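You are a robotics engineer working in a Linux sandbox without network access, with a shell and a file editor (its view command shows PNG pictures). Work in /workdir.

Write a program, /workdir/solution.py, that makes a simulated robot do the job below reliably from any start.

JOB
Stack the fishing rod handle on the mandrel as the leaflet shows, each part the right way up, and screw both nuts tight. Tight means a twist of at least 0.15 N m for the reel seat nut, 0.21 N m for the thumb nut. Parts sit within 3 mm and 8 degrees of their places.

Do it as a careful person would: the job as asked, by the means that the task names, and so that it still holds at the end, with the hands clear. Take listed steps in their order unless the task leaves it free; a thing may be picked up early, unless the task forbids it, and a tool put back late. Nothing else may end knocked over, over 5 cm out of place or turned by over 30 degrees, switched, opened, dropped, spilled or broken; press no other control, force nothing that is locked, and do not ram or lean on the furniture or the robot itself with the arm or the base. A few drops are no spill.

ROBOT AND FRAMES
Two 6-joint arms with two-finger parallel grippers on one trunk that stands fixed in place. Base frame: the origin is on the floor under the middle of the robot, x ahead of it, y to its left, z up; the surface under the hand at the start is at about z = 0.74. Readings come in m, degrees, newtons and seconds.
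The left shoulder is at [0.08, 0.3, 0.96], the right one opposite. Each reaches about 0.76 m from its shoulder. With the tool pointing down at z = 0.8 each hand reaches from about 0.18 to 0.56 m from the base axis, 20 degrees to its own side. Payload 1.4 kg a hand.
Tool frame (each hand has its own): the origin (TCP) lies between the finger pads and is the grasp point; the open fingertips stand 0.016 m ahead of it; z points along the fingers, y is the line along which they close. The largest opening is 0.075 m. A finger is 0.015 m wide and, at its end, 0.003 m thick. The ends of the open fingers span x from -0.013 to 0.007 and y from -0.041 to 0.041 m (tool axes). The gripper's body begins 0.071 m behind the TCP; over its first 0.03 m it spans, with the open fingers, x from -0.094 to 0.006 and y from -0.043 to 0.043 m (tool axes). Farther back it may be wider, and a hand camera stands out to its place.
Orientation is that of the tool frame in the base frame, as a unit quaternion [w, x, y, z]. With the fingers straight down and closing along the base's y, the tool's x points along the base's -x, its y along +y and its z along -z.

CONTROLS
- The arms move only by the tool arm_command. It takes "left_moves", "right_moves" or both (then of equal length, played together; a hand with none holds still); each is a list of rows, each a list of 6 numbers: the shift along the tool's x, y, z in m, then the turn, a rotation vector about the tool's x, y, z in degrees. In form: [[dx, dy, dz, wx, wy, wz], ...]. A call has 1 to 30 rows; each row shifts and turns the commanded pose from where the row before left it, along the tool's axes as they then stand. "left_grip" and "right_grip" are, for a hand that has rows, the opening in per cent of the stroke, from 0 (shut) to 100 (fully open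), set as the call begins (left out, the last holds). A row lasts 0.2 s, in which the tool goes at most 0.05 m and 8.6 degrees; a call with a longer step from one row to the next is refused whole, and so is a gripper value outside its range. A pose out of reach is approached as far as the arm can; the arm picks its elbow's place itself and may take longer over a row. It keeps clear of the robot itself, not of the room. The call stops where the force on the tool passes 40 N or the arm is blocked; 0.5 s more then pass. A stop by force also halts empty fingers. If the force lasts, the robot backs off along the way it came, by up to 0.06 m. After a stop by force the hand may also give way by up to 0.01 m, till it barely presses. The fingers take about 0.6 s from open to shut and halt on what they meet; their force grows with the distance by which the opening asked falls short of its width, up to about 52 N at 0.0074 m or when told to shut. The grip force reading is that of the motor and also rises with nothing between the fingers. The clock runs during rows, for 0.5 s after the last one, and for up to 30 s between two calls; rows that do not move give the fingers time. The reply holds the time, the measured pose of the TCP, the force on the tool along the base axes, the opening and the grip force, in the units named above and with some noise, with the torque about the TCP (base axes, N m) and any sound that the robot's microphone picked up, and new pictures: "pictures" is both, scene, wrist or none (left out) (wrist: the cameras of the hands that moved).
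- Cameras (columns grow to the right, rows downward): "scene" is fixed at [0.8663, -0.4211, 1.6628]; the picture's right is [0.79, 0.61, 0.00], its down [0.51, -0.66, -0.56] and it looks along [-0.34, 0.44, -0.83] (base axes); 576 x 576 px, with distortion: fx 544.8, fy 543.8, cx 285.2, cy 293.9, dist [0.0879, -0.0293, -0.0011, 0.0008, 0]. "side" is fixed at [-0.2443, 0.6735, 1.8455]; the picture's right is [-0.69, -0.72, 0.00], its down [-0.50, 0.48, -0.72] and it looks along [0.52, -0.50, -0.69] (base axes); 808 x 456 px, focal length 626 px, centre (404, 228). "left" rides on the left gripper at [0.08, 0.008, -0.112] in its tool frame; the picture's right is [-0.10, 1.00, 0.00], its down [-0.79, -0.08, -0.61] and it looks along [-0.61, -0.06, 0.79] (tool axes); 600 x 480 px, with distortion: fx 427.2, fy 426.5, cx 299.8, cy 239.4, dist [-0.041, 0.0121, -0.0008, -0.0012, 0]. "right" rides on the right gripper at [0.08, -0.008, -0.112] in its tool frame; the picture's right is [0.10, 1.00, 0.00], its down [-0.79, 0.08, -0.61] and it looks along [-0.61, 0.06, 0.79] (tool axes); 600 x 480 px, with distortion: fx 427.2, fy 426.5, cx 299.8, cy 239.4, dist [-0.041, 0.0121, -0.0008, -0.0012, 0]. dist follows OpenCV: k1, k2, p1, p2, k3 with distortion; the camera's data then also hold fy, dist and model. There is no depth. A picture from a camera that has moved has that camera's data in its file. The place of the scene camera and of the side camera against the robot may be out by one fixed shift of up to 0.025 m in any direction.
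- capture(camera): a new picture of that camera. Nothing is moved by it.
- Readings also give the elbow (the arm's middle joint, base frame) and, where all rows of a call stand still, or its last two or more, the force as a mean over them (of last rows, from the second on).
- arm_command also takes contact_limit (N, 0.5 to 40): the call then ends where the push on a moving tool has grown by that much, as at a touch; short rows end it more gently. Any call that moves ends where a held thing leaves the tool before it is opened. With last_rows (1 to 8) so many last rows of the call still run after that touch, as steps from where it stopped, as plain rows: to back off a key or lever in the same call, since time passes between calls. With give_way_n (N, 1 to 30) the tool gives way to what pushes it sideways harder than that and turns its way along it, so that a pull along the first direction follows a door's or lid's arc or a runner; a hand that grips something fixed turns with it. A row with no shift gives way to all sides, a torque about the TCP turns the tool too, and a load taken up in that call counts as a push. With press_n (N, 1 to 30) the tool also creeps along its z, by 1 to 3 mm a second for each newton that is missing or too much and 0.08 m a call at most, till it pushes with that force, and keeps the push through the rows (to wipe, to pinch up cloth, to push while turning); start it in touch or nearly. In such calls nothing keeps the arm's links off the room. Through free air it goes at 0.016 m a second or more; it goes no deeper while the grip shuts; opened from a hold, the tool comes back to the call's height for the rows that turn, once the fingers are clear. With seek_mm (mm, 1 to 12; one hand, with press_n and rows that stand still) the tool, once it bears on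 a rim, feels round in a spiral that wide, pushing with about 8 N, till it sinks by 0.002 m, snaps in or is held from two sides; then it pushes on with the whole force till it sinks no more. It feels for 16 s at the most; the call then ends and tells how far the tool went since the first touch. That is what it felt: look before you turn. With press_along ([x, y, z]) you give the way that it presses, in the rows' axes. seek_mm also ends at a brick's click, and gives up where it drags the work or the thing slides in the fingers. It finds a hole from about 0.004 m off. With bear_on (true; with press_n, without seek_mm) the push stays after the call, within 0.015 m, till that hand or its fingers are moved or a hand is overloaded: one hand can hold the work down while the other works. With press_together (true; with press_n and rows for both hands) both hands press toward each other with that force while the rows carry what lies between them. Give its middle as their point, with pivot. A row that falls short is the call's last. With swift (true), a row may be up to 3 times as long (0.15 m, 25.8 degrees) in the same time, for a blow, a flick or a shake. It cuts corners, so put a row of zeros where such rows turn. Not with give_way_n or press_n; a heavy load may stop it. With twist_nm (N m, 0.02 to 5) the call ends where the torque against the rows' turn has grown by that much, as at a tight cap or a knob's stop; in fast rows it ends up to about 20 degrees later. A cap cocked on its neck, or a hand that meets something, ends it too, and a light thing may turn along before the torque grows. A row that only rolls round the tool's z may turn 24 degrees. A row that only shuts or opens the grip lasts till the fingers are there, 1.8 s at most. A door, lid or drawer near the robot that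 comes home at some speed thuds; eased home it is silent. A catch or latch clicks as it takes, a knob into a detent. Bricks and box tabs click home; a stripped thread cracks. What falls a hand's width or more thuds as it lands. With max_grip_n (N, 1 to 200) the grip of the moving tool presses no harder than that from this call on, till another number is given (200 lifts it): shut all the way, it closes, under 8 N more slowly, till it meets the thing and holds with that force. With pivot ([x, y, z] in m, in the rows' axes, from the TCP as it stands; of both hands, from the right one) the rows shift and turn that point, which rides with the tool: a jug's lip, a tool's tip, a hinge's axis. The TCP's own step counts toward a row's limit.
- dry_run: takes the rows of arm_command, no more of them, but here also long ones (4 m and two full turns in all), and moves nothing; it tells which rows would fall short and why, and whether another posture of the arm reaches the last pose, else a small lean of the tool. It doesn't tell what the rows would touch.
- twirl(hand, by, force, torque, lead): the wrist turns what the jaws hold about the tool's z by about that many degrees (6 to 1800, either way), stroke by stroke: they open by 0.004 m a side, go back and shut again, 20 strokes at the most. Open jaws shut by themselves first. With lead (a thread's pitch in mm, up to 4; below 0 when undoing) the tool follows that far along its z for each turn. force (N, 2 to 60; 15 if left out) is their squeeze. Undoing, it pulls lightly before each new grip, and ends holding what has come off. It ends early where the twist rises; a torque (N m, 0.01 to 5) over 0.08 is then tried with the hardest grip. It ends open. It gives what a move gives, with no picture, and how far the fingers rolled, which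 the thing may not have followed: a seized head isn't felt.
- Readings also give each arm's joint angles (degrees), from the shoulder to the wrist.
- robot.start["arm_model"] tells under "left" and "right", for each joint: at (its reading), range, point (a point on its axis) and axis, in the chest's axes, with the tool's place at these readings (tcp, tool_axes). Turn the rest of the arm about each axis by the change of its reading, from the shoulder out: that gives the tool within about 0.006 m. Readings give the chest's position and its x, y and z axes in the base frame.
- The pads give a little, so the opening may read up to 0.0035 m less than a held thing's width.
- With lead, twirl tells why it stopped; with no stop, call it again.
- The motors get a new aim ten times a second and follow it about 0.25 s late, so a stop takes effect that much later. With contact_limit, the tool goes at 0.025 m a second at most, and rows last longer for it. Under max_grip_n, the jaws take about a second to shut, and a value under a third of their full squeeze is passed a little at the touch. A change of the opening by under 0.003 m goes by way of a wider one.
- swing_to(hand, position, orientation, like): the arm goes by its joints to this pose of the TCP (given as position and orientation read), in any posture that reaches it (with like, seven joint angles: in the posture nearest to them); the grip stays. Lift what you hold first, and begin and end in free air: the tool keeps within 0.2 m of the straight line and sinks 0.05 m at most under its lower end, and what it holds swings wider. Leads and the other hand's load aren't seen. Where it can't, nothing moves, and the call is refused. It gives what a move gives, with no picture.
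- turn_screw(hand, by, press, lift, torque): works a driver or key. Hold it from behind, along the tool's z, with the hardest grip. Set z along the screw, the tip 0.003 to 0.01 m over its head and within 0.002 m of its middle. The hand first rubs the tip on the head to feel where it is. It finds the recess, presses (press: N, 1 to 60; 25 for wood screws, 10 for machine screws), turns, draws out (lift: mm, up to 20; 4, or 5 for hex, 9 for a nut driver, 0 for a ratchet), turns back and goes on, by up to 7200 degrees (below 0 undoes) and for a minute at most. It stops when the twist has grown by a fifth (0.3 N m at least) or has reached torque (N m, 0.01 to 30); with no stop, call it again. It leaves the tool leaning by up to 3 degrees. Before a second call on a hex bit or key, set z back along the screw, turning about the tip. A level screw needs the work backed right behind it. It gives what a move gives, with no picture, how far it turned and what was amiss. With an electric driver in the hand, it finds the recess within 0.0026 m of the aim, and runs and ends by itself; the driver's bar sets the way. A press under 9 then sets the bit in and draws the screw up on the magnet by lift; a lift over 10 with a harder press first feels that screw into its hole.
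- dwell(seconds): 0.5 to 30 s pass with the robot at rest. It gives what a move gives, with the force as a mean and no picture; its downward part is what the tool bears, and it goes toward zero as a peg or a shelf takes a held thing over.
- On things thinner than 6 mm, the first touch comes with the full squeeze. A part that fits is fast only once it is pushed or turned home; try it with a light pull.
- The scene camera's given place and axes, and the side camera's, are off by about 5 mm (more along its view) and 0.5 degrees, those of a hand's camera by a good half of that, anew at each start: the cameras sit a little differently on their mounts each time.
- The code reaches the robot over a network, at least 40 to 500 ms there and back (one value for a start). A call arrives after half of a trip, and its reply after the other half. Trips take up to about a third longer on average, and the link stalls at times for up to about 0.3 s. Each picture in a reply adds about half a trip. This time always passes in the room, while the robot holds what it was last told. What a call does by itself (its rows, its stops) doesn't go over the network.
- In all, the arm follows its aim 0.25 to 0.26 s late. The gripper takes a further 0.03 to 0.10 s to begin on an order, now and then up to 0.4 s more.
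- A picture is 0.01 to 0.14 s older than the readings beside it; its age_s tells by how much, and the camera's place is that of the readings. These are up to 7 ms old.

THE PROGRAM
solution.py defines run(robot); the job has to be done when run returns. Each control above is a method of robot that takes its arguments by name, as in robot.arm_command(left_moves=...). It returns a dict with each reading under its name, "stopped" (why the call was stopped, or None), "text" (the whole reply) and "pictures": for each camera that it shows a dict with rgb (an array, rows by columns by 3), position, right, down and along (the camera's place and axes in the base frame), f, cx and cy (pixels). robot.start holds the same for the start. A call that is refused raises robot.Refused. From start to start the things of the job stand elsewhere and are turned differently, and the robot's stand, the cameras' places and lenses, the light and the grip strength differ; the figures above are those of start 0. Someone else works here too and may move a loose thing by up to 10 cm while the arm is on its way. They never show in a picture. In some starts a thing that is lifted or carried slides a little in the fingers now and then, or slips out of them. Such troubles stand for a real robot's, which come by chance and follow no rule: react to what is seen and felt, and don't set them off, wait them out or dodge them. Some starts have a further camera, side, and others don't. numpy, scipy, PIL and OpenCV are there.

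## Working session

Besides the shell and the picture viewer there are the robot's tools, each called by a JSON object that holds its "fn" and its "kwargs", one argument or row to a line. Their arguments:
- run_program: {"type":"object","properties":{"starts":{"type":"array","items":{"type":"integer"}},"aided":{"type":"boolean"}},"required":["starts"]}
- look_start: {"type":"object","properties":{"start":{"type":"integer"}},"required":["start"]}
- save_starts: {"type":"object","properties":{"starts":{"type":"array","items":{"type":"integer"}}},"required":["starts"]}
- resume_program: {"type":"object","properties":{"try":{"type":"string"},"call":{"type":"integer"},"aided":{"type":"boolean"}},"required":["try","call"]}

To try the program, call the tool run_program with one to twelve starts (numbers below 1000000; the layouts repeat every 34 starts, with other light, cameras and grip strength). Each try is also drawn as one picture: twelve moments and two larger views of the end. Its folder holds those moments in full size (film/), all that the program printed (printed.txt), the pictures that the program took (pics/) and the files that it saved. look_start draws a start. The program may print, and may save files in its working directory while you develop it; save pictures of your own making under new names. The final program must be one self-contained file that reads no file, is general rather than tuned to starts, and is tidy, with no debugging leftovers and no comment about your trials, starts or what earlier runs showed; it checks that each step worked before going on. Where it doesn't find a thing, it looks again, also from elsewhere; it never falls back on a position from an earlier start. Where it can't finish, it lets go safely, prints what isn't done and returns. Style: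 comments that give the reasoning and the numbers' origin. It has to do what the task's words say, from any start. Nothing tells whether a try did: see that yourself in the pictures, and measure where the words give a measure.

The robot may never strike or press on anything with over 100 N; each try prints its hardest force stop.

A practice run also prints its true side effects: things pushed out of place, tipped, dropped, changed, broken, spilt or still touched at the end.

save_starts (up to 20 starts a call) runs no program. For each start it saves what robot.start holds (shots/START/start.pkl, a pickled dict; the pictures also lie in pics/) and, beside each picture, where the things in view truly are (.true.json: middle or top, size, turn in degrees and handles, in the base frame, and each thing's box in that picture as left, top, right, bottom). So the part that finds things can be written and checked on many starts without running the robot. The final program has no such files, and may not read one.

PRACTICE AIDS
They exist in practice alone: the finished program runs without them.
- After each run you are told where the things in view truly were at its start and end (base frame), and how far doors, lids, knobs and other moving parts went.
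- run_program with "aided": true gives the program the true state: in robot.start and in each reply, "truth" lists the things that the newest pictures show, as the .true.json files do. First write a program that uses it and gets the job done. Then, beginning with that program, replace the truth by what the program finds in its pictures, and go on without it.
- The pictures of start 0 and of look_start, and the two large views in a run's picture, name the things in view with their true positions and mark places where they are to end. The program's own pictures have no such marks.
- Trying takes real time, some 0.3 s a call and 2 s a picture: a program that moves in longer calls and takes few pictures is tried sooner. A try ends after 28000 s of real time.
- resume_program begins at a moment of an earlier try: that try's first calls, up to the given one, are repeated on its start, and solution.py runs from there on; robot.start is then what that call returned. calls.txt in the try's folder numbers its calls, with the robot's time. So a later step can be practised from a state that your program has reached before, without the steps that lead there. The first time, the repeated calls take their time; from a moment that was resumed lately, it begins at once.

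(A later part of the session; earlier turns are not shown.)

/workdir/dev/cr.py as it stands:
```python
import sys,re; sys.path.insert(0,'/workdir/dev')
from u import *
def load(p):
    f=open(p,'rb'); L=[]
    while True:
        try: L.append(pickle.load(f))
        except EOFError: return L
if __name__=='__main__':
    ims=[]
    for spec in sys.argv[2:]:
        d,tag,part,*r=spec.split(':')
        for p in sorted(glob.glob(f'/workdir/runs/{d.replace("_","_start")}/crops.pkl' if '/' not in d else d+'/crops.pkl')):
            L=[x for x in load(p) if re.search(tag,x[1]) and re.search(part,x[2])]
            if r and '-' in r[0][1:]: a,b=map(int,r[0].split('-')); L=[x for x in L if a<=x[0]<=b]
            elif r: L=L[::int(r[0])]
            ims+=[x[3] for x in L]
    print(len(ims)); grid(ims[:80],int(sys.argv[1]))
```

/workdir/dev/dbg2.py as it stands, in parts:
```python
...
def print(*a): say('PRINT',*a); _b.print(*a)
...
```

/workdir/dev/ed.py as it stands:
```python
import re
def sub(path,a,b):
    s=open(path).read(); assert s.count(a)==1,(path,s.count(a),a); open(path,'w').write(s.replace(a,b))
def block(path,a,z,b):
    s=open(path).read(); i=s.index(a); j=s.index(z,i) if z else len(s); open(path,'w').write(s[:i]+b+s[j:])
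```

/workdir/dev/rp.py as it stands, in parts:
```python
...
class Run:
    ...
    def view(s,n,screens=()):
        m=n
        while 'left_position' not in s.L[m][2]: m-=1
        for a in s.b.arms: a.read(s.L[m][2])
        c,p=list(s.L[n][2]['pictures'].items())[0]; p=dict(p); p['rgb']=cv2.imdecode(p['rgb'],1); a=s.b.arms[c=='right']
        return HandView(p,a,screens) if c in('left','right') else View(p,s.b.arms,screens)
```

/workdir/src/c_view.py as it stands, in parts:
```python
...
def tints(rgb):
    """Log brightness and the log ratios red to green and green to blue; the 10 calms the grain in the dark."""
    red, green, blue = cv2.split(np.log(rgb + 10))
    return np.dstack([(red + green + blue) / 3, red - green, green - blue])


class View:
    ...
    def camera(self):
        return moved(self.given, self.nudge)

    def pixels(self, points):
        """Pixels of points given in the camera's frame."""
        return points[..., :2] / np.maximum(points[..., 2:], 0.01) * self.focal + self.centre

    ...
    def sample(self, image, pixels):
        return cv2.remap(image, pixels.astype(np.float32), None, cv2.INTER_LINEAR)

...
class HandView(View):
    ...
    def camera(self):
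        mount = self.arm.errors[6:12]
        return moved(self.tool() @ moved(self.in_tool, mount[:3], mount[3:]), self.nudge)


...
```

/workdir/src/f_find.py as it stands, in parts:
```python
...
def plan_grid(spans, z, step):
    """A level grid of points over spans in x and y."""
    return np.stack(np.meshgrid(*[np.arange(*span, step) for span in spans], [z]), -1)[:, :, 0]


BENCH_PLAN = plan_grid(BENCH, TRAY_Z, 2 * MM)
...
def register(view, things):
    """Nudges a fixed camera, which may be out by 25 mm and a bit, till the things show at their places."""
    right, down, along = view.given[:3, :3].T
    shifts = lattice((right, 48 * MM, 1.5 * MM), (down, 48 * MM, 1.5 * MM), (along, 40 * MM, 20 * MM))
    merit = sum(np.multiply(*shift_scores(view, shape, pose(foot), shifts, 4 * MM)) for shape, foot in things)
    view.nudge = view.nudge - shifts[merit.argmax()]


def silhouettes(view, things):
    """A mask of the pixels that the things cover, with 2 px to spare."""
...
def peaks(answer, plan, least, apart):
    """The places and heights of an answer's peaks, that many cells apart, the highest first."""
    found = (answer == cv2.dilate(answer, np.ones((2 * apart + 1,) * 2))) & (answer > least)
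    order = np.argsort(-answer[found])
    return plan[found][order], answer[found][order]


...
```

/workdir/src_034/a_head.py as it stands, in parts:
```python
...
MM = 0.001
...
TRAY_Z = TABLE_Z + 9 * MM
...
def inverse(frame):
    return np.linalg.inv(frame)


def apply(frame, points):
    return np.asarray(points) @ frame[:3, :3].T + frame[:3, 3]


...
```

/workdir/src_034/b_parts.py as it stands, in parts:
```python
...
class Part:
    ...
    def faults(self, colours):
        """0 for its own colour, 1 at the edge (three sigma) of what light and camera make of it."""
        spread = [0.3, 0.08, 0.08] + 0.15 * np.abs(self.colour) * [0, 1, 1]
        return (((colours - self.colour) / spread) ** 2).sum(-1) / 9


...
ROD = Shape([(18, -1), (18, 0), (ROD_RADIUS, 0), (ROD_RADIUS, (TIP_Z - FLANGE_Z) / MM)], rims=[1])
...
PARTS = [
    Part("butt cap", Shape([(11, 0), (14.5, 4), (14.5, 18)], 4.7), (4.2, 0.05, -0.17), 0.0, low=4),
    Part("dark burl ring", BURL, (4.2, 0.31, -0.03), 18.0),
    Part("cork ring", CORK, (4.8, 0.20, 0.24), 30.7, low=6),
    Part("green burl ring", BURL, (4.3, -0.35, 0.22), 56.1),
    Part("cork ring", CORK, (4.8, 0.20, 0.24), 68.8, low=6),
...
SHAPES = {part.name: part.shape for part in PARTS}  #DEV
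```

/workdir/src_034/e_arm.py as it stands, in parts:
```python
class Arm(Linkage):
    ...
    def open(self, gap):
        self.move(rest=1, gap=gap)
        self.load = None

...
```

{"fn": "run_program", "kwargs": {
  "starts": [27,29,23,30],
  "aided": true
}}

```text
start 27: the program ran to its end; ended at 1393 s after 783 calls; force stops 0; side effects: none; picture: runs/035_start27/film.png
truly, at the start (base frame, m): butt cap middle [0.558, 0.231, 0.758], turned -68.0 degrees; dark burl ring middle [0.593, 0.385, 0.755], turned -68.0 degrees; cork ring middle [0.534, 0.291, 0.762], turned -68.0 degrees; green burl ring middle [0.642, 0.264, 0.755], turned -68.0 degrees; cork ring middle [0.51, 0.351, 0.762], turned -68.0 degrees; red burl ring middle [0.618, 0.325, 0.755], turned -68.0 degrees; trim ring middle [0.374, -0.205, 0.753], turned -96.0 degrees; reel seat middle [0.458, -0.278, 0.793], turned -96.0 degrees; wooden insert middle [0.375, 0.147, 0.759], turned -96.0 degrees; sliding hood middle [0.368, -0.269, 0.755], turned -96.0 degrees; cushion ring middle [0.437, -0.145, 0.759], turned -96.0 degrees; tapered foregrip middle [0.576, 0.308, 0.764], turned -68.0 degrees; winding check middle [0.419, -0.209, 0.753], turned -96.0 degrees; clamp washer middle [0.381, -0.14, 0.758], turned -96.0 degrees; reel seat nut middle [0.467, -0.213, 0.754], turned -96.0 degrees; thumb nut middle [0.363, -0.038, 0.747], turned -91.0 degrees
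truly, at the end (base frame, m): butt cap middle [0.558, 0.231, 0.758], turned -68.0 degrees; dark burl ring middle [0.593, 0.385, 0.755], turned -68.0 degrees; cork ring middle [0.5, 0.06, 0.777], turned 94.0 degrees; green burl ring middle [0.46, 0.044, 0.766], turned -141.0 degrees; cork ring middle [0.51, 0.351, 0.762], turned -68.0 degrees; red burl ring middle [0.618, 0.325, 0.755], turned -68.0 degrees; trim ring middle [0.5, 0.06, 0.793], turned -103.0 degrees; reel seat middle [0.457, -0.282, 0.793], turned -94.0 degrees; wooden insert middle [0.503, 0.058, 0.816], turned -85.0 degrees; sliding hood middle [0.368, -0.275, 0.755], turned -94.0 degrees; cushion ring middle [0.328, -0.224, 0.742], turned -118.0 degrees; tapered foregrip middle [0.576, 0.308, 0.764], turned -68.0 degrees; winding check middle [0.417, -0.214, 0.753], turned -94.0 degrees; clamp washer middle [0.384, -0.024, 0.741], turned 169.0 degrees; reel seat nut middle [0.501, 0.064, 0.84], turned -104.0 degrees; thumb nut middle [0.381, -0.394, 0.754], turned -17.0 degrees
no green burl ring is in sight
cushion ring: the fingers don't get down round it
cushion ring: the fingers don't get down round it
cushion ring: the fingers don't get down round it
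cushion ring: the fingers don't get down round it
cushion ring: the fingers don't get down round it
ten attempts failed
clamp washer: the fingers don't get down round it
clamp washer: the fingers don't get down round it
clamp washer: the fingers don't get down round it
clamp washer: the fingers don't get down round it
clamp washer: the fingers don't get down round it
ten attempts failed
thumb nut: it left the fingers
thumb nut: out of reach
thumb nut: it is the other way round
thumb nut: it is the other way round
ten attempts failed

start 29: the program ran to its end; ended at 1274 s after 645 calls; force stops 2, the hardest at 46 N; side effects: none; picture: runs/035_start29/film.png
truly, at the start (base frame, m): butt cap middle [0.54, 0.25, 0.758], turned -91.0 degrees; dark burl ring middle [0.633, 0.378, 0.755], turned -91.0 degrees; cork ring middle [0.542, 0.315, 0.762], turned -91.0 degrees; green burl ring middle [0.63, 0.248, 0.755], turned -91.0 degrees; cork ring middle [0.543, 0.38, 0.762], turned -91.0 degrees; red burl ring middle [0.632, 0.313, 0.755], turned -91.0 degrees; trim ring middle [0.398, -0.2, 0.753], turned -90.0 degrees; reel seat middle [0.488, -0.264, 0.793], turned -90.0 degrees; wooden insert middle [0.444, 0.2, 0.759], turned -104.0 degrees; sliding hood middle [0.398, -0.265, 0.755], turned -90.0 degrees; cushion ring middle [0.455, -0.134, 0.759], turned -90.0 degrees; tapered foregrip middle [0.587, 0.314, 0.764], turned -91.0 degrees; winding check middle [0.443, -0.199, 0.753], turned -90.0 degrees; clamp washer middle [0.398, -0.135, 0.758], turned -90.0 degrees; reel seat nut middle [0.491, -0.199, 0.754], turned -90.0 degrees; thumb nut middle [0.466, -0.036, 0.747], turned -76.0 degrees
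truly, at the end (base frame, m): butt cap middle [0.5, 0.06, 0.773], turned -136.0 degrees; dark burl ring middle [0.633, 0.378, 0.755], turned -91.0 degrees; cork ring middle [0.5, 0.06, 0.795], turned -29.0 degrees; green burl ring middle [0.5, 0.06, 0.814], turned -8.0 degrees; cork ring middle [0.543, 0.38, 0.762], turned -91.0 degrees; red burl ring middle [0.632, 0.313, 0.755], turned -91.0 degrees; trim ring middle [0.398, -0.2, 0.753], turned -90.0 degrees; reel seat middle [0.489, -0.264, 0.793], turned -90.0 degrees; wooden insert middle [0.444, 0.2, 0.759], turned -104.0 degrees; sliding hood middle [0.506, 0.061, 0.826], turned 49.0 degrees; cushion ring middle [0.146, -0.224, 0.742], turned 132.0 degrees; tapered foregrip middle [0.5, 0.06, 0.859], turned -37.0 degrees; winding check middle [0.5, 0.06, 0.878], turned -90.0 degrees; clamp washer middle [0.398, -0.135, 0.758], turned -90.0 degrees; reel seat nut middle [0.497, 0.062, 0.838], turned 121.0 degrees; thumb nut middle [0.466, -0.036, 0.747], turned -76.0 degrees
butt cap: the fingers don't get down round it
no cushion ring is in sight
winding check: it stands elsewhere than planned
winding check: it isn't where it was

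start 23: the program ran to its end; ended at 1011 s after 669 calls; force stops 0; side effects: none; picture: runs/035_start23/film.png
truly, at the start (base frame, m): butt cap middle [0.45, 0.272, 0.758], turned -91.0 degrees; dark burl ring middle [0.542, 0.401, 0.755], turned -91.0 degrees; cork ring middle [0.451, 0.337, 0.762], turned -91.0 degrees; green burl ring middle [0.54, 0.271, 0.755], turned -91.0 degrees; cork ring middle [0.452, 0.402, 0.762], turned -91.0 degrees; red burl ring middle [0.541, 0.336, 0.755], turned -91.0 degrees; trim ring middle [0.458, -0.207, 0.753], turned -110.0 degrees; reel seat middle [0.521, -0.298, 0.793], turned -110.0 degrees; wooden insert middle [0.366, 0.095, 0.759], turned -57.0 degrees; sliding hood middle [0.436, -0.268, 0.755], turned -110.0 degrees; cushion ring middle [0.534, -0.165, 0.759], turned -110.0 degrees; tapered foregrip middle [0.496, 0.337, 0.764], turned -91.0 degrees; winding check middle [0.501, -0.222, 0.753], turned -110.0 degrees; clamp washer middle [0.48, -0.146, 0.758], turned -110.0 degrees; reel seat nut middle [0.546, -0.238, 0.754], turned -110.0 degrees; thumb nut middle [0.398, -0.01, 0.747], turned -91.0 degrees
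truly, at the end (base frame, m): butt cap middle [0.5, 0.06, 0.773], turned -10.0 degrees; dark burl ring middle [0.542, 0.401, 0.755], turned -91.0 degrees; cork ring middle [0.5, 0.06, 0.795], turned -154.0 degrees; green burl ring middle [0.54, 0.271, 0.755], turned -91.0 degrees; cork ring middle [0.452, 0.402, 0.762], turned -91.0 degrees; red burl ring middle [0.541, 0.336, 0.755], turned -91.0 degrees; trim ring middle [0.5, 0.06, 0.811], turned 141.0 degrees; reel seat middle [0.525, -0.297, 0.793], turned -112.0 degrees; wooden insert middle [0.497, 0.061, 0.834], turned 112.0 degrees; sliding hood middle [0.5, 0.061, 0.86], turned -84.0 degrees; cushion ring middle [0.542, -0.165, 0.759], turned -112.0 degrees; tapered foregrip middle [0.496, 0.337, 0.764], turned -91.0 degrees; winding check middle [0.5, 0.06, 0.87], turned -53.0 degrees; clamp washer middle [0.5, 0.06, 0.876], turned -39.0 degrees; reel seat nut middle [0.551, -0.238, 0.754], turned -111.0 degrees; thumb nut middle [0.5, 0.06, 1.022], turned -93.0 degrees
cork ring: it left the fingers
winding check: the fingers don't get down round it
winding check: the fingers don't get down round it
winding check: the fingers don't get down round it
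winding check: the fingers don't get down round it
winding check: it left the fingers
ten attempts failed

start 30: the program ran to its end; ended at 2436 s after 1272 calls; force stops 0; side effects: rod clamp is still touched; picture: runs/035_start30/film.png
truly, at the start (base frame, m): butt cap middle [0.391, 0.233, 0.758], turned -79.0 degrees; dark burl ring middle [0.455, 0.377, 0.755], turned -79.0 degrees; cork ring middle [0.379, 0.296, 0.762], turned -79.0 degrees; green burl ring middle [0.479, 0.25, 0.755], turned -79.0 degrees; cork ring middle [0.367, 0.36, 0.762], turned -79.0 degrees; red burl ring middle [0.467, 0.313, 0.755], turned -79.0 degrees; trim ring middle [0.424, -0.195, 0.753], turned -86.0 degrees; reel seat middle [0.519, -0.253, 0.793], turned -86.0 degrees; wooden insert middle [0.398, 0.048, 0.759], turned -73.0 degrees; sliding hood middle [0.429, -0.26, 0.755], turned -86.0 degrees; cushion ring middle [0.476, -0.126, 0.759], turned -86.0 degrees; tapered foregrip middle [0.423, 0.305, 0.764], turned -79.0 degrees; winding check middle [0.469, -0.192, 0.753], turned -86.0 degrees; clamp washer middle [0.419, -0.13, 0.758], turned -86.0 degrees; reel seat nut middle [0.517, -0.188, 0.754], turned -86.0 degrees; thumb nut middle [0.556, -0.039, 0.747], turned -108.0 degrees
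truly, at the end (base frame, m): butt cap middle [0.5, 0.06, 0.773], turned -2.0 degrees; dark burl ring middle [0.5, 0.06, 0.788], turned -146.0 degrees; cork ring middle [0.5, 0.06, 0.807], turned -88.0 degrees; green burl ring middle [0.479, 0.25, 0.755], turned -79.0 degrees; cork ring middle [0.367, 0.36, 0.762], turned -79.0 degrees; red burl ring middle [0.467, 0.313, 0.755], turned -79.0 degrees; trim ring middle [0.437, -0.2, 0.753], turned -91.0 degrees; reel seat middle [0.53, -0.255, 0.793], turned -88.0 degrees; wooden insert middle [0.503, 0.055, 0.839], turned 7.0 degrees; sliding hood middle [0.442, 0.048, 0.752], turned 40.0 degrees; cushion ring middle [0.499, 0.06, 0.86], turned -176.0 degrees; tapered foregrip middle [0.423, 0.305, 0.764], turned -79.0 degrees; winding check middle [0.504, -0.187, 0.753], turned -75.0 degrees; clamp washer middle [0.434, -0.127, 0.758], turned -90.0 degrees; reel seat nut middle [0.53, -0.19, 0.754], turned -88.0 degrees; thumb nut middle [0.493, 0.064, 1.032], turned 26.0 degrees
sliding hood: the fingers didn't close on it
sliding hood: the fingers didn't close on it
sliding hood: the fingers didn't close on it
sliding hood: the fingers don't get down round it
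sliding hood: the fingers didn't close on it
ten attempts failed
winding check: it isn't where it was
winding check: it isn't where it was
winding check: it isn't where it was
winding check: it isn't where it was
winding check: it isn't where it was
ten attempts failed
thumb nut: it is upside down
thumb nut: it stands elsewhere than planned
thumb nut: it doesn't go on
thumb nut: it doesn't go on
ten attempts failed
```

```bash
cd /workdir && cat > dev/ev.sh <<'E'
for r in "$@"; do echo "# $r"; grep -E '^(==|arrivals|inspect|PRINT|plan|R )' /workdir/runs/$r/out.txt | awk '/^==/{if($0!=p){printf "\n%s",$0};p=$0;next}{printf " | %s",$0}' | sed -E 's/PRINT [a-z ]*: /!/g; s/inspect /I/g; s/arrivals/A/g; s/plan (.)[a-z]*/\1/g; s/\.([] ])/\1/g; s/0\./\./g; s/\[\(\[/T[/g; s/\)\]//g; s/,//g' | tr -s ' ' | cut -c1-${W:-560}; done
E
sh dev/ev.sh 035_start27 035_start29
```

```text
# 035_start27
 | I3 .75 [619.5 323.3 754 ] [-0 -0 10] 747.7 T[.618 .325 .755] -68.0 0
== cork ring | l -1 0 52 0 .0 | A [528 436]1.65 [534 282]1.13 | I3 .72 [537.2 431.3 753.4] [ 5.2 -8.5 -.1] 739.2 T[.536 .431 .754] 32.0 90) ([.51 .351 .762] -68.0 0 | l -61 -78 -10 91 .0
== green burl ring | l -4 0 52 0 .0 | R it left the fingers | A [454 50]1.20 [534 282].34 [628 274].08 [282 428].07 | I3 .08 [507.1 283.9 759.5] [-8.5 -5.1 -1.1] 744.8 T[.46 .044 .766] -14.0 0 | I3 -.05 [635.5 299.8 754.2] [ 0 0 10] 747.9 T[.46 .044 .766] -14.0 0 | I3 -.01 [275.5 421.2 751.2] [-5.2 8.5 -.4] 737.0 T[.46 .044 .766] -14.0 0 | I3 .17 [68.1 136.6 745.3] [-.4 -8.5 5.2] 73.1 T[.46 .044 .766] -14.0 0 | PRINT no green burl ring is in sight
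== trim ring | r 17 0 52 0 .0 | A [ 306 -134]1.18 [534 282].35 [448 46].21 [320 460].12 [284 430].10 | I3 .82 [ 30.9 -13.7 745.5] [ 0 0 10] 741.5 T[.303 -.13 .744] -83.0 0 | r 59 24 49 0 .01
== wooden insert | l -26 0 52 0 .0 | A [446 278]1.32 [534 282].70 [466 52].41 [516 334].34 [372 134].32 | I3 .68 [448.5 289 751.4] [-9.5 3 .1] 74.2 T[.448 .29 .751] -108.0 90 | l -19 -18 -10 91 .09
== cushion ring | r -2 -24 52 0 1.16 | A [534 282]1.57 [ 326 -226]1.07 [374 132].98 [468 52].55 [510 34].40 | I3 .08 [521.8 277.9 743 ] [-0 -0 10] 741.0 T[.328 -.224 .742] -118.0 180 | I3 .76 [ 324.8 -223.8 743.5] [ 0 -0 10] 741.4 T[.328 -.224 .742] -118.0 180 | r 52 36 49 0 .06 | !the fingers don't get down round it | A [534 282]1.57 [ 326 -226]1.07 [374 132].96 [468 52].54 [510 34].41 | I3 .09 [522.3 275.5 741.2] [ 0 -0 10] 739.2 T[.328 -.224 .742] -118.0 180 | I3 .79 [ 324.3 -224.4 744 ] [-.1 .1 10 ] 741.9 T[.328 -.224 .742] -118.0 180 | r 64 48 49 0 
== reel seat nut | r -6 -18 52 0 .1 | A [ 384 -100]1.45 [534 282].62 [ 328 -226].45 [ 356 -314].37 [ 454 -284].35 | I3 .58 [382.6 -99.2 75.8] [.5 4.4 9 ] 74.4 T[.385 -.099 .75] -54.0 23 | r 86 54 25 26 .0
== clamp washer | r -3 -30 52 0 1.6 | A [534 282]1.50 [382 -28].97 [ 326 -226].89 [374 132].68 [ 358 -314].41 | I3 .18 [516.7 281.4 749.1] [-0 -0 10] 748.1 T[.382 -.025 .748] 161.0 40 | I3 .37 [38.5 -24.5 746.7] [3.6 3.2 8.8] 74.3 T[.382 -.025 .748] 161.0 40 | I3 .65 [ 324.7 -224.1 744.9] [-0 0 10] 743.9 T[.382 -.025 .748] 161.0 40 | r 52 36 49 0 .07 | !the fingers don't get down round it | A [534 282]1.48 [382 -28].97 [ 326 -226].89 [374 134].68 [444 44].41 | I3 .18 [523.1 278.1 741.5] [-0 -0 10] 74.5 T[.382 -.025 .748] 161.0 40 | I3 .31 [379.1 -25.1 74
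== thumb nut | r 41 0 49 0 .0 | A [408 -92]1.33 [468 54].99 [ 356 -310].92 [508 36].80 [ 328 -228].69 | I3 .6 [411.2 -93.9 754.9] [ .7 10 0 ] 739.9 T[.413 -.095 .755] 176.0 90 | r 84 54 0 90 .01 | !it left the fingers | A [418 -90]1.33 [468 54]1.00 [ 354 -310].91 [508 36].80 [ 426 -316].75 | I3 .59 [42.5 -88.5 755.1] [-2.1 -9.8 -.5] 739.8 T[.421 -.094 .755] -13.0 90 | r 73 42 46 -93 4.0 | A [468 54]1.00 [ 356 -310].92 [ 382 -388].86 [508 36].79 [ 424 -316].74 | I3 .37 [ 338.7 -289.1 753.2] [ 8.3 -.4 5.5] 739.6 T[.379 -.395 .755] -14.0 90 | I3 .63 [ 378.3
# 035_start29
 | I3 .8 [634.2 31.6 752.5] [-0 0 10] 746.1 T[.632 .313 .755] -91.0 0
== butt cap | l -6 0 52 0 .0 | A [262 -62]1.63 [538 240].44 [314 444].09 | I3 .61 [263.3 -57.2 755.1] [-10 -.8 -.6] 74.1 T[.266 -.059 .754] 105.0 93 | l -167 -108 -10 93 .0 | !the fingers don't get down round it | A [262 -62]1.63 [538 240].44 [ 390 -392].10 | I3 .63 [263.3 -57.5 755.3] [-10 -.6 -.7] 74.3 T[.266 -.059 .754] 105.0 93 | r 1 -48 0 -94 4.0 | A [ 388 -370]1.38 [538 240].44 [ 390 -498].07 | I3 .59 [ 385.9 -37.4 753.1] [ 5.1 8.6 -.9] 737.9 T[.387 -.372 .754] -21.0 93 | r 58 72 10 95 .0
== cork ring | l 2 0 52 0 .0 | A [ 324 -146]1.72 [546 306].74 [538 240].63 [500 54].13 [394 558].10 | I3 .77 [ 322.5 -14.8 752.9] [-.1 0 10 ] 74.1 T[.325 -.142 .753] -19.0 180) ([.543 .38 .762] -91.0 0 | r 49 18 49 0 .0
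== green burl ring | l 1 6 52 0 .05 | A [ 330 -148]1.48 [546 306].29 [538 240].24 [638 242].16 [506 40].10 | I3 .7 [ 325.8 -142 747.3] [-0 -0 10] 74.9 T[.329 -.143 .746] -32.0 180 | r 49 18 49 0 .0
== sliding hood | r 6 0 52 0 .01 | A [ 246 -178]1.11 [546 306].98 [506 38].87 [538 240].83 [ 400 -272].60 | I3 .41 [ 24.5 -175.6 749.3] [-0 -.1 10 ] 742.7 T[.245 -.175 .746] 96.0 0 | I3 .2 [576.7 31.7 757.6] [-5.9 8 -.6] 744.9 T[.245 -.175 .746] 96.0 0 | I3 .13 [53.4 222.6 741.6] [-1.1 9.9 -1 ] 729.1 T[.245 -.175 .746] 96.0 0 | I2 .51 [465.4 -.5 752.9] [.1 6.3 7.8] 739.5 T[.245 -.175 .746] 96.0 0 | I3 .34 [ 655.5 -231.2 761.3] [5.9 .8 8 ] 748.3 T[.245 -.175 .746] 96.0 0 | I2 .52 [503.9 -15.4 764.2] [.1 6 8 ] 751.1 T[.245 -.175 .746] 96.0 0 | I3 .41 [ 497
== cushion ring | r -1 -24 52 0 1.12 | A [544 308]1.61 [538 240]1.40 [638 242].81 [510 36].76 [ 400 -272].69 | I3 .14 [585.6 31.2 742.2] [-0 0 10] 74.2 T[.146 -.224 .742] 132.0 0 | I3 .15 [517.6 228 756.2] [-0 -0 10] 754.2 T[.146 -.224 .742] 132.0 0 | I3 .14 [652.6 221.2 744.6] [-0 0 10] 742.6 T[.146 -.224 .742] 132.0 0 | I2 .31 [661.8 5.6 742.3] [ 5 -.6 8.6] 734.6 T[.146 -.224 .742] 132.0 0 | I2 .28 [664.7 6.9 741.6] [ 4.8 -.2 8.8] 734.1 T[.146 -.224 .742] 132.0 0 | I3 .19 [ 501 -108.2 751.4] [-0 -0 10] 749.4 T[.146 -.224 .742] 132.0 0 | I2 .4 [662.1 4.
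== reel seat nut | r 1 -12 52 0 .07 | A [ 304 -144]1.09 [546 306].55 [538 240].45 [638 242].30 [402 538].27 | I3 .57 [ 301.1 -138.9 752.9] [ 3 9.5 -.2] 74.6 T[.304 -.14 .752] 161.0 90 | r 75 42 -10 91 .0
== tapered foregrip | l 7 6 52 0 .01 | A [ 434 -166]1.52 [508 36]1.15 [ 496 -204].93 [550 306].67 [ 400 -272].64 | I3 .64 [ 43.4 -169.6 760 ] [-3.4 -9.4 -1 ] 748.2 T[.432 -.171 .76] 156.0 97 | r 69 48 49 -96 4.08 | A [ 462 -434]1.64 [508 38]1.14 [ 496 -204].93 [550 306].67 [ 400 -272].66 | I3 .71 [ 459.6 -434.5 751.3] [-1.3 -9.9 -1 ] 739.3 T[.461 -.436 .751] 168.0 97 | r -95 -78 -10 96 .0
== winding check | r 15 0 49 0 .0 | R it left the fingers | A [508 34]1.13 [ 430 -198].66 [512 88].53 [ 496 -204].50 [ 400 -272].34 | I3 .77 [ 433.5 -195.5 753.2] [-0 -0 10] 748.6 T[.435 -.198 .753] -109.0 0 | r 16 0 46 0 .22 | !it stands elsewhere than planned | r 28 12 46 0 1.17 | !it isn't where it was | A [508 34]1.12 [ 426 -278]1.06 [512 86].52 [ 496 -204].49 [ 450 -138].25 | I3 .78 [ 425.2 -274 753.6] [-0 -0 10] 749.1 T[.428 -.276 .753] -111.0 0 | r 4 0 52 0 .04
```

```bash
cd /workdir && sed -i 's| s/0\\././g;| s/([^0-9])0\\./\\1./g;|' dev/ev.sh && cat > dev/ar.py <<'E'
from rp import *
def cases(name):
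    r=Run(name); caps=[i for i,l in enumerate(r.L) if l[0]=='capture' and l[1]['camera']=='scene']; PN={p.name:p for p in PARTS}
    A=[k for k in r.K if k[0]=='arrivals' and k[3][0]]
    first=[r.view(caps[0]),r.view(caps[0]+1)]
    sh0,pl0=A[0][3]; th=[(SHAPES.get(n,ROD),f) for n,f in pl0]+[(SHAPES[n],f) for n,f,_ in sh0]
    for v in first: register(v,th)
    for k in A:
        sh,pl=k[3]; n=k[1]; now=[r.view(n-1),r.view(n)]
        T=[t for m in(n-1,n) for t in r.L[m][2].get('truth',[])]
        yield r,n,PN[k[2]],first,now,[(SHAPES[a],f) for a,f,_ in sh],[(SHAPES[a],f) for a,_,f in sh if f is not None],T
if __name__=='__main__':
    rows=[]
    for a in sys.argv[1:]:
        name,idx=a.split(':')
        for i,(r,n,part,first,now,gone,come,T) in enumerate(cases(name)):
            if str(i) not in idx.split(','): continue
            for v,w in zip(first,now):
                px=v.pixels(apply(inverse(v.camera()),plan_grid(((.3,.7),(-.35,.45)),TRAY_Z,1.6*MM)))
                d=np.clip(128+(np.log(w.rgb+10)-np.log(v.rgb+10))*500,0,255).astype(np.float32); m=silhouettes(v,gone+come); d[(cv2.dilate(m,np.ones((2,2)))-m)>0]=(255,0,255)
                rows.append(np.hstack([v.sample(x,px).transpose(1,0,2) for x in(v.rgb,w.rgb,d)]))
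    cv2.imwrite('/tmp/a.png',np.vstack(rows)[...,::-1])
E
cd dev && python3 ar.py 035_27:3 035_29:7
```

```text
[ WARN:0@16.299] global loadsave.cpp:1063 imwrite_ Unsupported depth image for selected encoder is fallbacked to CV_8U.
```

View /tmp/a.png

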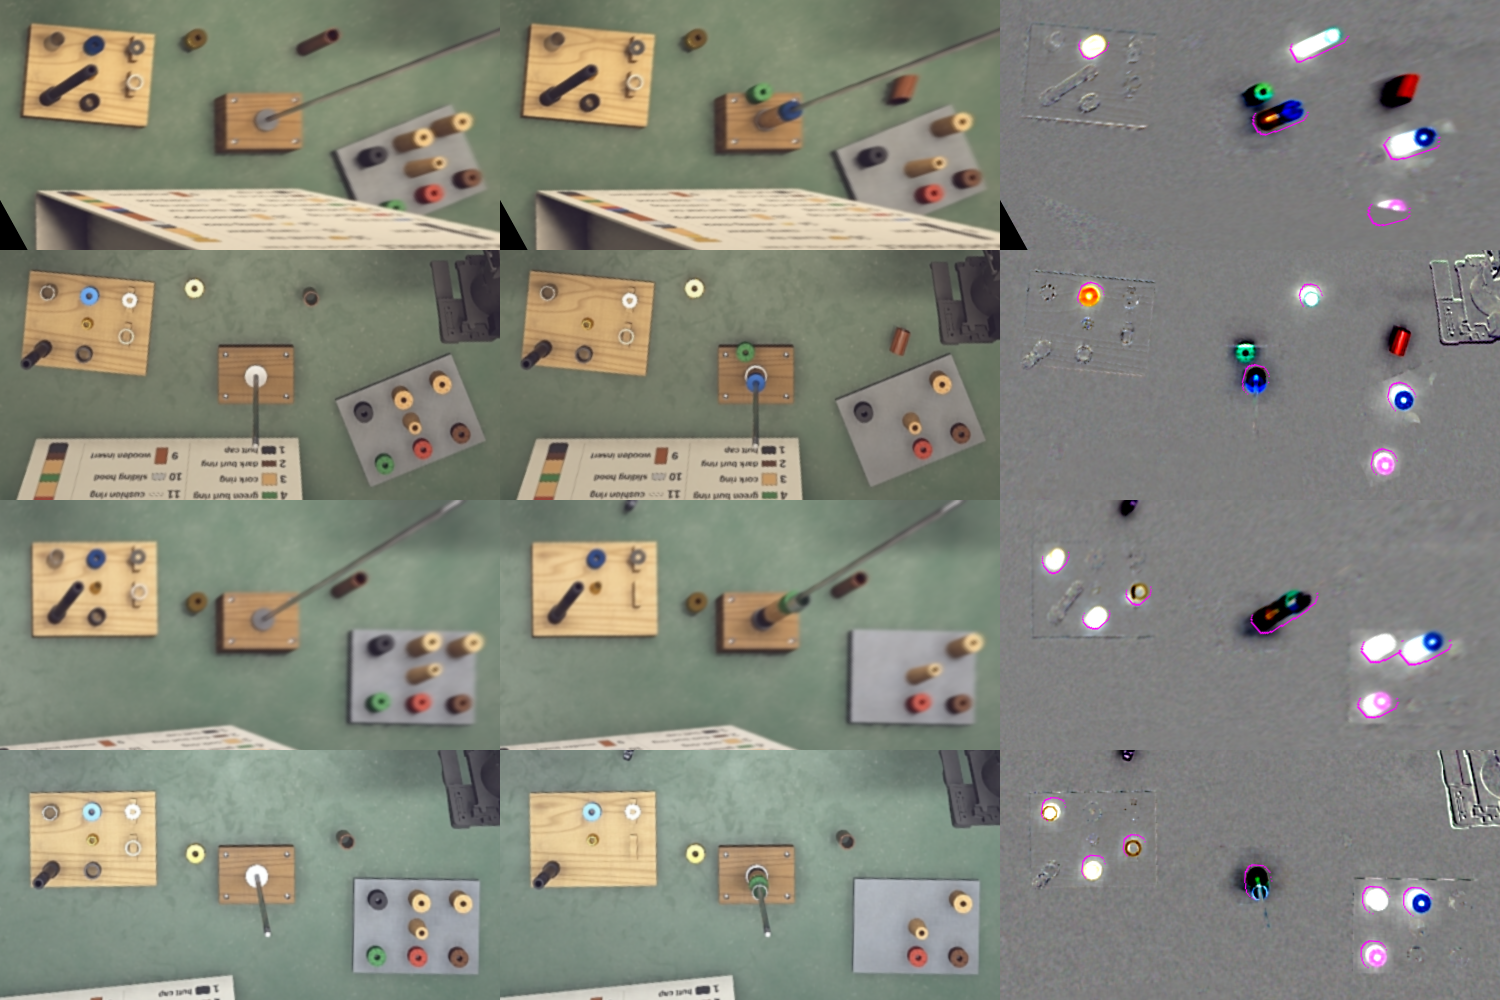

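```bash
cd /workdir/dev && cat > ar2.py <<'E'
from ar import *
import os
def amap(view,later,gone,come,part,wb,wc,grow,floor,sig):
    now,change=tints(later),np.inf
    em=cv2.inpaint(later.astype(np.uint8),cv2.dilate(silhouettes(view,gone),np.ones((grow,grow))),3,cv2.INPAINT_TELEA)
    for then in tints(view.rgb),tints(em.astype(np.float32)):
        lo,hi=(s(then,np.ones((3,3))) for s in(cv2.erode,cv2.dilate))
        change=np.minimum(change,np.linalg.norm((now-np.clip(now,lo,hi))/[wb,wc,wc],axis=2))
    a=np.clip(change-.5,0,1)*(floor+(1-floor)/(1+part.faults(now)**2))*(1-silhouettes(view,come))
    return cv2.GaussianBlur(view.sample(a,view.pixels(apply(inverse(view.camera()),BENCH_PLAN))),(0,0),sig)
C=[]
for name in('035_27','035_29','035_23','035_30'):
    last=None
    for r,n,part,first,now,gone,come,T in cases(name):
        laid=[f for _,f in r.P]; off=[t for t in T if min(np.linalg.norm(np.array(t['centre'][:2])-f[:2]) for f in laid)>.008 and t['name']!='red burl ring']
        own=[t for t in off if t['name']==part.name]
        if not own or (last is not None and np.linalg.norm(last-own[0]['centre'])<.004): continue
        last=np.array(own[0]['centre']); C.append((name,part,first,[w.rgb for w in now],gone,come,last,[np.array(t['centre']) for t in off]))
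print(len(C))
for P in[(.2,.08,3,.2,4),(.3,.08,3,.2,4),(.3,.06,3,.4,4),(.2,.08,1,.2,4),(.2,.08,5,.2,4),(.2,.08,3,.5,4),(.15,.06,3,.3,4)]:
    R=[]
    for name,part,first,now,gone,come,c,off in C:
        a=sum(amap(v,w,gone,come,part,*P) for v,w in zip(first,now)); s,h=peaks(a,BENCH_PLAN,.01,12)
        d=np.linalg.norm(s[:,:2]-c[:2],axis=1); fa=np.min([np.linalg.norm(s[:,:2]-o[:2],axis=1) for o in off],0)>.025
        R.append((max(h[d<.025],default=0),max(h[fa],default=0),d.min()*1e3,name[4:]+part.name[:5],s[fa][:1,:2]))
    t,f=np.array([x[:2] for x in R]).T
    print(P,'true',np.sort(t)[:6].round(2),'med %.2f'%np.median(t),'false',np.sort(f)[-6:].round(2),'med %.2f'%np.median(f),'beaten',(f>t).sum())
print([(round(a,2),round(b,2),round(d),n,(s*1e3).round().ravel().tolist()) for a,b,d,n,s in R if b>.6*a or d>10])
E
OMP_NUM_THREADS=1 python3 ar2.py 2>&1 | sed 's/np.float64//g'
```

```text
41
(0.2, 0.08, 3, 0.2, 4) true [0. 0. 0. 0. 0. 0.] med 0.00 false [0.37 0.41 0.43 0.44 0.44 0.49] med 0.21 beaten 39
(0.3, 0.08, 3, 0.2, 4) true [0. 0. 0. 0. 0. 0.] med 0.00 false [0.32 0.37 0.38 0.41 0.41 0.41] med 0.19 beaten 39
(0.3, 0.06, 3, 0.4, 4) true [0. 0. 0. 0. 0. 0.] med 0.00 false [0.42 0.43 0.44 0.45 0.45 0.53] med 0.30 beaten 39
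Traceback (most recent call last):
  File "/workdir/dev/ar2.py", line 25, in <module>
    R.append((max(h[d<.025],default=0),max(h[fa],default=0),d.min()*1e3,name[4:]+part.name[:5],s[fa][:1,:2]))
                                                            ~~~~~^^
ValueError: zero-size array to reduction operation minimum which has no identity
```

```bash
cd /workdir && sed -i 's/arrivals|inspect/inspect/' dev/ev.sh && W=520 sh dev/ev.sh 035_start23 035_start30; grep -E '^(plan|PRINT)' runs/035_start27/out.txt | tail -9
```

```text
# 035_start23

== butt cap | l -4 0 52 0 .0 | I3 .72 [409.6 542.4 747.8] [ .1 0 10 ] 738.7 T[.407 .541 .749] 94.0 0 | l 35 0 49 0 .0
== cork ring | l 5 0 52 0 .0 | I3 .7 [605.4 378.3 752.3] [-10 -.1 -0 ] 738.2 T[.601 .38 .754] -88.0 90) ([.452 .402 .762] -91.0 0 | l 2 -6 40 90 4.0 | I3 .75 [392.9 26.3 753.5] [-9.9 1.3 0 ] 739.4 T[.391 .26 .754] -97.0 90) ([.452 .402 .762] -91.0 0 | l -13 -6 -10 90 .0 | !it left the fingers | I3 .74 [497.2 179.3 753.7] [-9.6 -2.9 -0 ] 739.6 T[.495 .18 .754] -73.0 90) ([.452 .402 .762] -91.0 0 | l 14 30 -10 90 .0
== trim ring | r 13 0 52 0 .05 | I3 .76 [ 414.7 -274.8 757.6] [-5 -.5 8.6] 747.1 T[.414 -.276 .76] -156.0 149 | r 10 6 55 -30 6.05 | I3 .83 [ 379.1 -178.5 743.1] [ 0 -0 10] 739.1 [] | r 21 0 49 0 .01
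== wooden insert | l -34 0 52 0 .0 | I3 .71 [ 352.4 -433.9 75.2] [1.7 9.9 .1] 739.0 T[.353 -.432 .751] -11.0 90 | r -99 -78 -10 91 .0
== sliding hood | r 5 0 52 0 .01 | I2 .64 [495.8 -4.3 75.7] [-9.7 2.3 -1.2] 738.4 T[.497 -.043 .752] 7.0 98 | l -14 24 25 -97 4.18 | I3 .58 [349.9 104.8 752.3] [ 8.2 5.5 -1.3] 74.1 T[.349 .105 .752] -61.0 98 | l 31 66 -10 98 .0
== winding check | r 10 0 52 0 .04 | R it left the fingers | I3 .75 [ 413.5 -313.4 741.8] [-0 -0 10] 737.3 T[.413 -.313 .744] -5.0 0 | r -2 0 49 0 .07 | !the fingers don't get down round it | I3 .77 [ 413.4 -313.6 741.6] [-0 0 10] 737.1 T[.413 -.313 .744] -5.0 0 | r -14 -12 49 0 .06 | !the fingers don't get down round it | I3 .76 [ 413.9 -313.2 741.1] [-0 0 10] 736.6 T[.413 -.313 .744] -5.0 0 | r 10 12 49 0 .07 | !the fingers don't get down round it | I3 .77 [ 412.7 -312.8 742.5] [-0 0 10] 738.0 T[.413 -.313 .744] 
== clamp washer | r -22 -42 52 0 1.33 | I3 .29 [495.9 342 742.5] [ .1 -3.5 9.4] 737.5 T[.434 -.139 .741] -66.0 0 | I3 .07 [443 267.5 736.7] [-0 0 10] 735.7 T[.434 -.139 .741] -66.0 0 | I3 -.01 [356.7 83.8 747.5] [ 0 0 10] 746.5 T[.434 -.139 .741] -66.0 0 | I3 .84 [ 433.1 -135.8 74.4] [-.5 -0 10 ] 738.9 T[.434 -.139 .741] -66.0 0 | r 24 0 49 0 .04
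== thumb nut | r 41 0 49 0 .0 | I3 .75 [ 411.5 -205.6 745.1] [-0 -.1 10 ] 738.0 T[.412 -.207 .747] -118.0 0 | r 15 0 49 0 .0
# 035_start30

== butt cap | l -12 0 52 0 .0 | I3 .65 [35.3 496.8 757.6] [-7.8 6.2 -.5] 742.7 T[.351 .495 .754] -125.0 93 | l 141 108 -10 93 .0
== dark burl ring | l -7 -18 52 0 .0 | I3 .77 [496 27.8 755.5] [ 0 0 10] 749.1 T[.497 .271 .755] -73.0 0 | l 44 48 40 0 1.37
== cork ring | l -1 0 52 0 .0 | I3 .4 [ 468.2 -132.9 758.9] [-.8 10 -.6] 744.2 T[.472 -.067 .753] -87.0 180) ([.367 .36 .762] -79.0 0 | I3 .83 [468.8 -65.2 752.3] [ .1 -0 10 ] 739.5 T[.472 -.067 .753] -87.0 180) ([.367 .36 .762] -79.0 0 | r 24 -6 49 0 .0
== wooden insert | l -49 -12 52 0 .0 | I2 .7 [541.6 173.7 753.1] [-8.7 -4.9 0 ] 742.1 T[.544 .175 .751] 121.0 90 | l 26 42 10 90 .04
== sliding hood | r 6 0 52 0 .01 | I3 .6 [ 468.7 -140 751.3] [ .3 -3.6 9.3] 74.5 T[.442 .048 .752] 4.0 98 | r 76 54 49 -20 15.21 | !the fingers didn't close on it | I3 .64 [ 457.9 -163.4 747.4] [ 0 -0 10] 74.9 T[.442 .048 .752] 4.0 98 | r 91 72 25 0 5.18 | !the fingers didn't close on it | I3 .63 [ 523.4 -184.9 752.2] [ 0 -0 -10] 745.6 T[.442 .048 .752] 4.0 98 | I3 .42 [ 429.8 -123.4 752.2] [ 0 -0 10] 745.7 T[.442 .048 .752] 4.0 98 | I3 .38 [ 394.8 -16.7 763.5] [8.7 .3 4.8] 748.8 T[.442 .048 .752] 4.0 98 | I3 .64 [
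== cushion ring | r 5 -18 52 0 1.12 | R it isn't where it was | I3 .14 [367.8 233.9 742.9] [ 0 0 10] 74.9 T[.461 -.168 .751] -82.0 0 | I3 .29 [414.3 304.7 746.4] [ 3.7 -.9 9.2] 74.0 T[.461 -.168 .751] -82.0 0 | I3 .82 [ 456.9 -166.4 752 ] [ 0 -0 10] 75.0 T[.461 -.168 .751] -82.0 0 | r -65 -84 52 0 .77 | I3 .17 [368.7 23.2 743 ] [-0 -0 10] 74.9 T[.396 -.188 .742] 133.0 180 | I3 .83 [ 391.1 -187.1 743.5] [ 0 -0 10] 741.5 T[.396 -.188 .742] 133.0 180 | r -11 -30 49 0 .33
== winding check | r 21 6 49 0 .0 | R it stands elsewhere than planned | r 9 -6 52 0 .1 | R the fingers didn't close on it | I3 .82 [ 50.4 -185 753.6] [ 0 -0 10] 749.1 T[.504 -.188 .753] -75.0 0 | I3 .42 [ 542.3 -186.9 755.6] [8.1 .3 5.9] 745.2 T[.504 -.188 .753] -75.0 0 | I3 .53 [ 553.9 -264 745 ] [8 .9 5.9] 734.7 T[.504 -.188 .753] -75.0 0 | r -2 -6 10 54 1.55 | R it isn't where it was | I3 .77 [ 499.9 -185.4 754.4] [ 0 -0 10] 749.9 T[.504 -.188 .753] -75.0 0 | I3 .36 [ 55.9 -201.5 757.4] [8.2 .3 5.7] 747.1 T[.50
== thumb nut | r 16 -12 49 0 .0 | R it isn't where it was | I3 .46 [ 527.8 -189.2 748.8] [-6.8 3.5 6.5] 736.1 T[.609 -.118 .747] -109.0 0 | I3 .78 [ 607.3 -113.9 744.1] [-0 -0 10] 737.1 T[.609 -.118 .747] -109.0 0 | r 31 12 49 0 .0 | I3 .56 [ 451.8 -13.5 758.7] [ 4 -3.2 8.6] 748.8 T[.458 -.134 .762] -64.0 153 | r -24 -48 25 30 2.94 | !it is upside down | r -7 -30 40 -151 7.34 | !it stands elsewhere than planned | r -14 -36 46 -150 9.54 | I3 .62 [341.3 -64.1 756.8] [ 8 -5.9 .2] 741.7 T[.345 -.064 .755] 53.0 90 | r -
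PRINT thumb nut: it left the fingers
plan right 73 42 46 -93 4.0
plan right 72 90 10 91 0.0
PRINT thumb nut: out of reach
plan right 72 90 10 91 0.0
PRINT thumb nut: it is the other way round
plan right -105 -90 -10 89 0.0
PRINT thumb nut: it is the other way round
PRINT ten attempts failed
```

```bash
cd /workdir/dev && cat > ev.py <<'E'
import sys,re,glob,os
W=int(os.environ.get('W',420))
for a in sys.argv[1:]:
  for p in sorted(glob.glob('/workdir/runs/'+a.replace('_','_start')+'/out.txt')):
    print('#',p.split('/')[-2]); line=''; cur=''; n=0
    for l in open(p):
        w=l.split()
        if l.startswith('  #'): n=int(w[0][1:])
        elif l.startswith('=='):
            if l!=cur:
                if ' I' in line or '!' in line: print(line[:W])
                line=l[3:].strip()[-9:]+f'@{n}'; cur=l
        elif l.startswith('plan'): line+=f' {w[1][0]}{w[3]}/{w[4]}'+(f'<{w[5]}>' if int(w[5]) else '')+(f'p{float(w[6]):.0f}' if float(w[6])>2 else '')
        elif l.startswith('inspect'):
            v=[float(x) for x in re.findall(r'-?\d+\.?\d*',l)]; s=f' I{n}:{v[1]:.2f}'.replace(':0.',':.')
            T=[v[k:k+5] for k in range(9,len(v),5)]; T.sort(key=lambda t:abs(t[0]*1e3-v[2])+abs(t[1]*1e3-v[3]))
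            if T and abs(T[0][0]*1e3-v[2])+abs(T[0][1]*1e3-v[3])>20: s+='x'
            else:
                import math; s+=f'({v[2]:.0f},{v[3]:.0f},{math.degrees(math.acos(max(-1,min(1,v[7]/10)))):.0f}'+(f'/{T[0][4]:.0f}' if T else '')+')'
            line+=s
        elif l.startswith(('PRINT','R ')) and 'All parts' not in l: line+=f' !{n}'+l[2:].split(':')[-1].strip().replace('the ','').replace('it ','').replace('fingers','f.')[:16]
    if ' I' in line or '!' in line: print(line[:W])
E
python3 - <<'E'
from ed import *
sub('ar2.py',"""    em=cv2.inpaint(later.astype(np.uint8),cv2.dilate(silhouettes(view,gone),np.ones((grow,grow))),3,cv2.INPAINT_TELEA)
""","""    m=cv2.dilate(silhouettes(view,gone),np.ones((grow,grow))); em=np.where(m[...,None],cv2.inpaint(later.astype(np.uint8),m,3,cv2.INPAINT_TELEA),view.rgb)
""")
sub('ar2.py','d.min()*1e3','min(d,default=1)*1e3')
E
OMP_NUM_THREADS=1 python3 ar2.py 2>&1 | sed 's/np.float64//g'
```

```text
41
(0.2, 0.08, 3, 0.2, 4) true [0.   0.4  0.55 0.61 0.75 0.76] med 1.28 false [0.82 0.91 0.92 0.92 1.24 1.26] med 0.27 beaten 3
(0.3, 0.08, 3, 0.2, 4) true [0.   0.34 0.53 0.61 0.66 0.73] med 1.22 false [0.79 0.9  0.9  0.9  1.22 1.24] med 0.25 beaten 4
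(0.3, 0.06, 3, 0.4, 4) true [0.   0.41 0.6  0.7  0.77 0.79] med 1.35 false [0.91 1.1  1.11 1.11 1.34 1.37] med 0.33 beaten 5
(0.2, 0.08, 1, 0.2, 4) true [0.   0.49 0.55 0.61 0.75 0.76] med 1.29 false [0.82 0.91 0.92 0.92 1.24 1.26] med 0.27 beaten 3
(0.2, 0.08, 5, 0.2, 4) true [0.   0.36 0.55 0.61 0.75 0.76] med 1.27 false [0.82 0.91 0.92 0.92 1.24 1.26] med 0.28 beaten 4
(0.2, 0.08, 3, 0.5, 4) true [0.   0.44 0.62 0.63 0.77 0.81] med 1.38 false [0.88 1.15 1.15 1.15 1.35 1.36] med 0.30 beaten 5
(0.15, 0.06, 3, 0.3, 4) true [0.   0.5  0.6  0.7  0.82 0.88] med 1.37 false [0.92 1.04 1.05 1.05 1.34 1.37] med 0.35 beaten 3
[((1.47), (0.35), 10, '27woode', [516.0, 336.0]), ((1.42), (0.92), 3, '27thumb', [356.0, -310.0]), ((1.38), (0.92), 1, '27thumb', [356.0, -310.0]), ((0.82), (0.92), 6, '27thumb', [356.0, -310.0]), (0, (0.51), 239, '29cushi', [520.0, 340.0]), ((0.6), (0.38), 4, '30slidi', [406.0, 290.0]), ((1.13), (1.37), 6, '30cushi', [398.0, -156.0]), ((1.43), (1.34), 2, '30cushi', [394.0, -120.0]), ((1.08), (1.05), 12, '30thumb', [398.0, -160.0]), ((1.06), (1.04), 10, '30thumb', [398.0, -160.0])]
```

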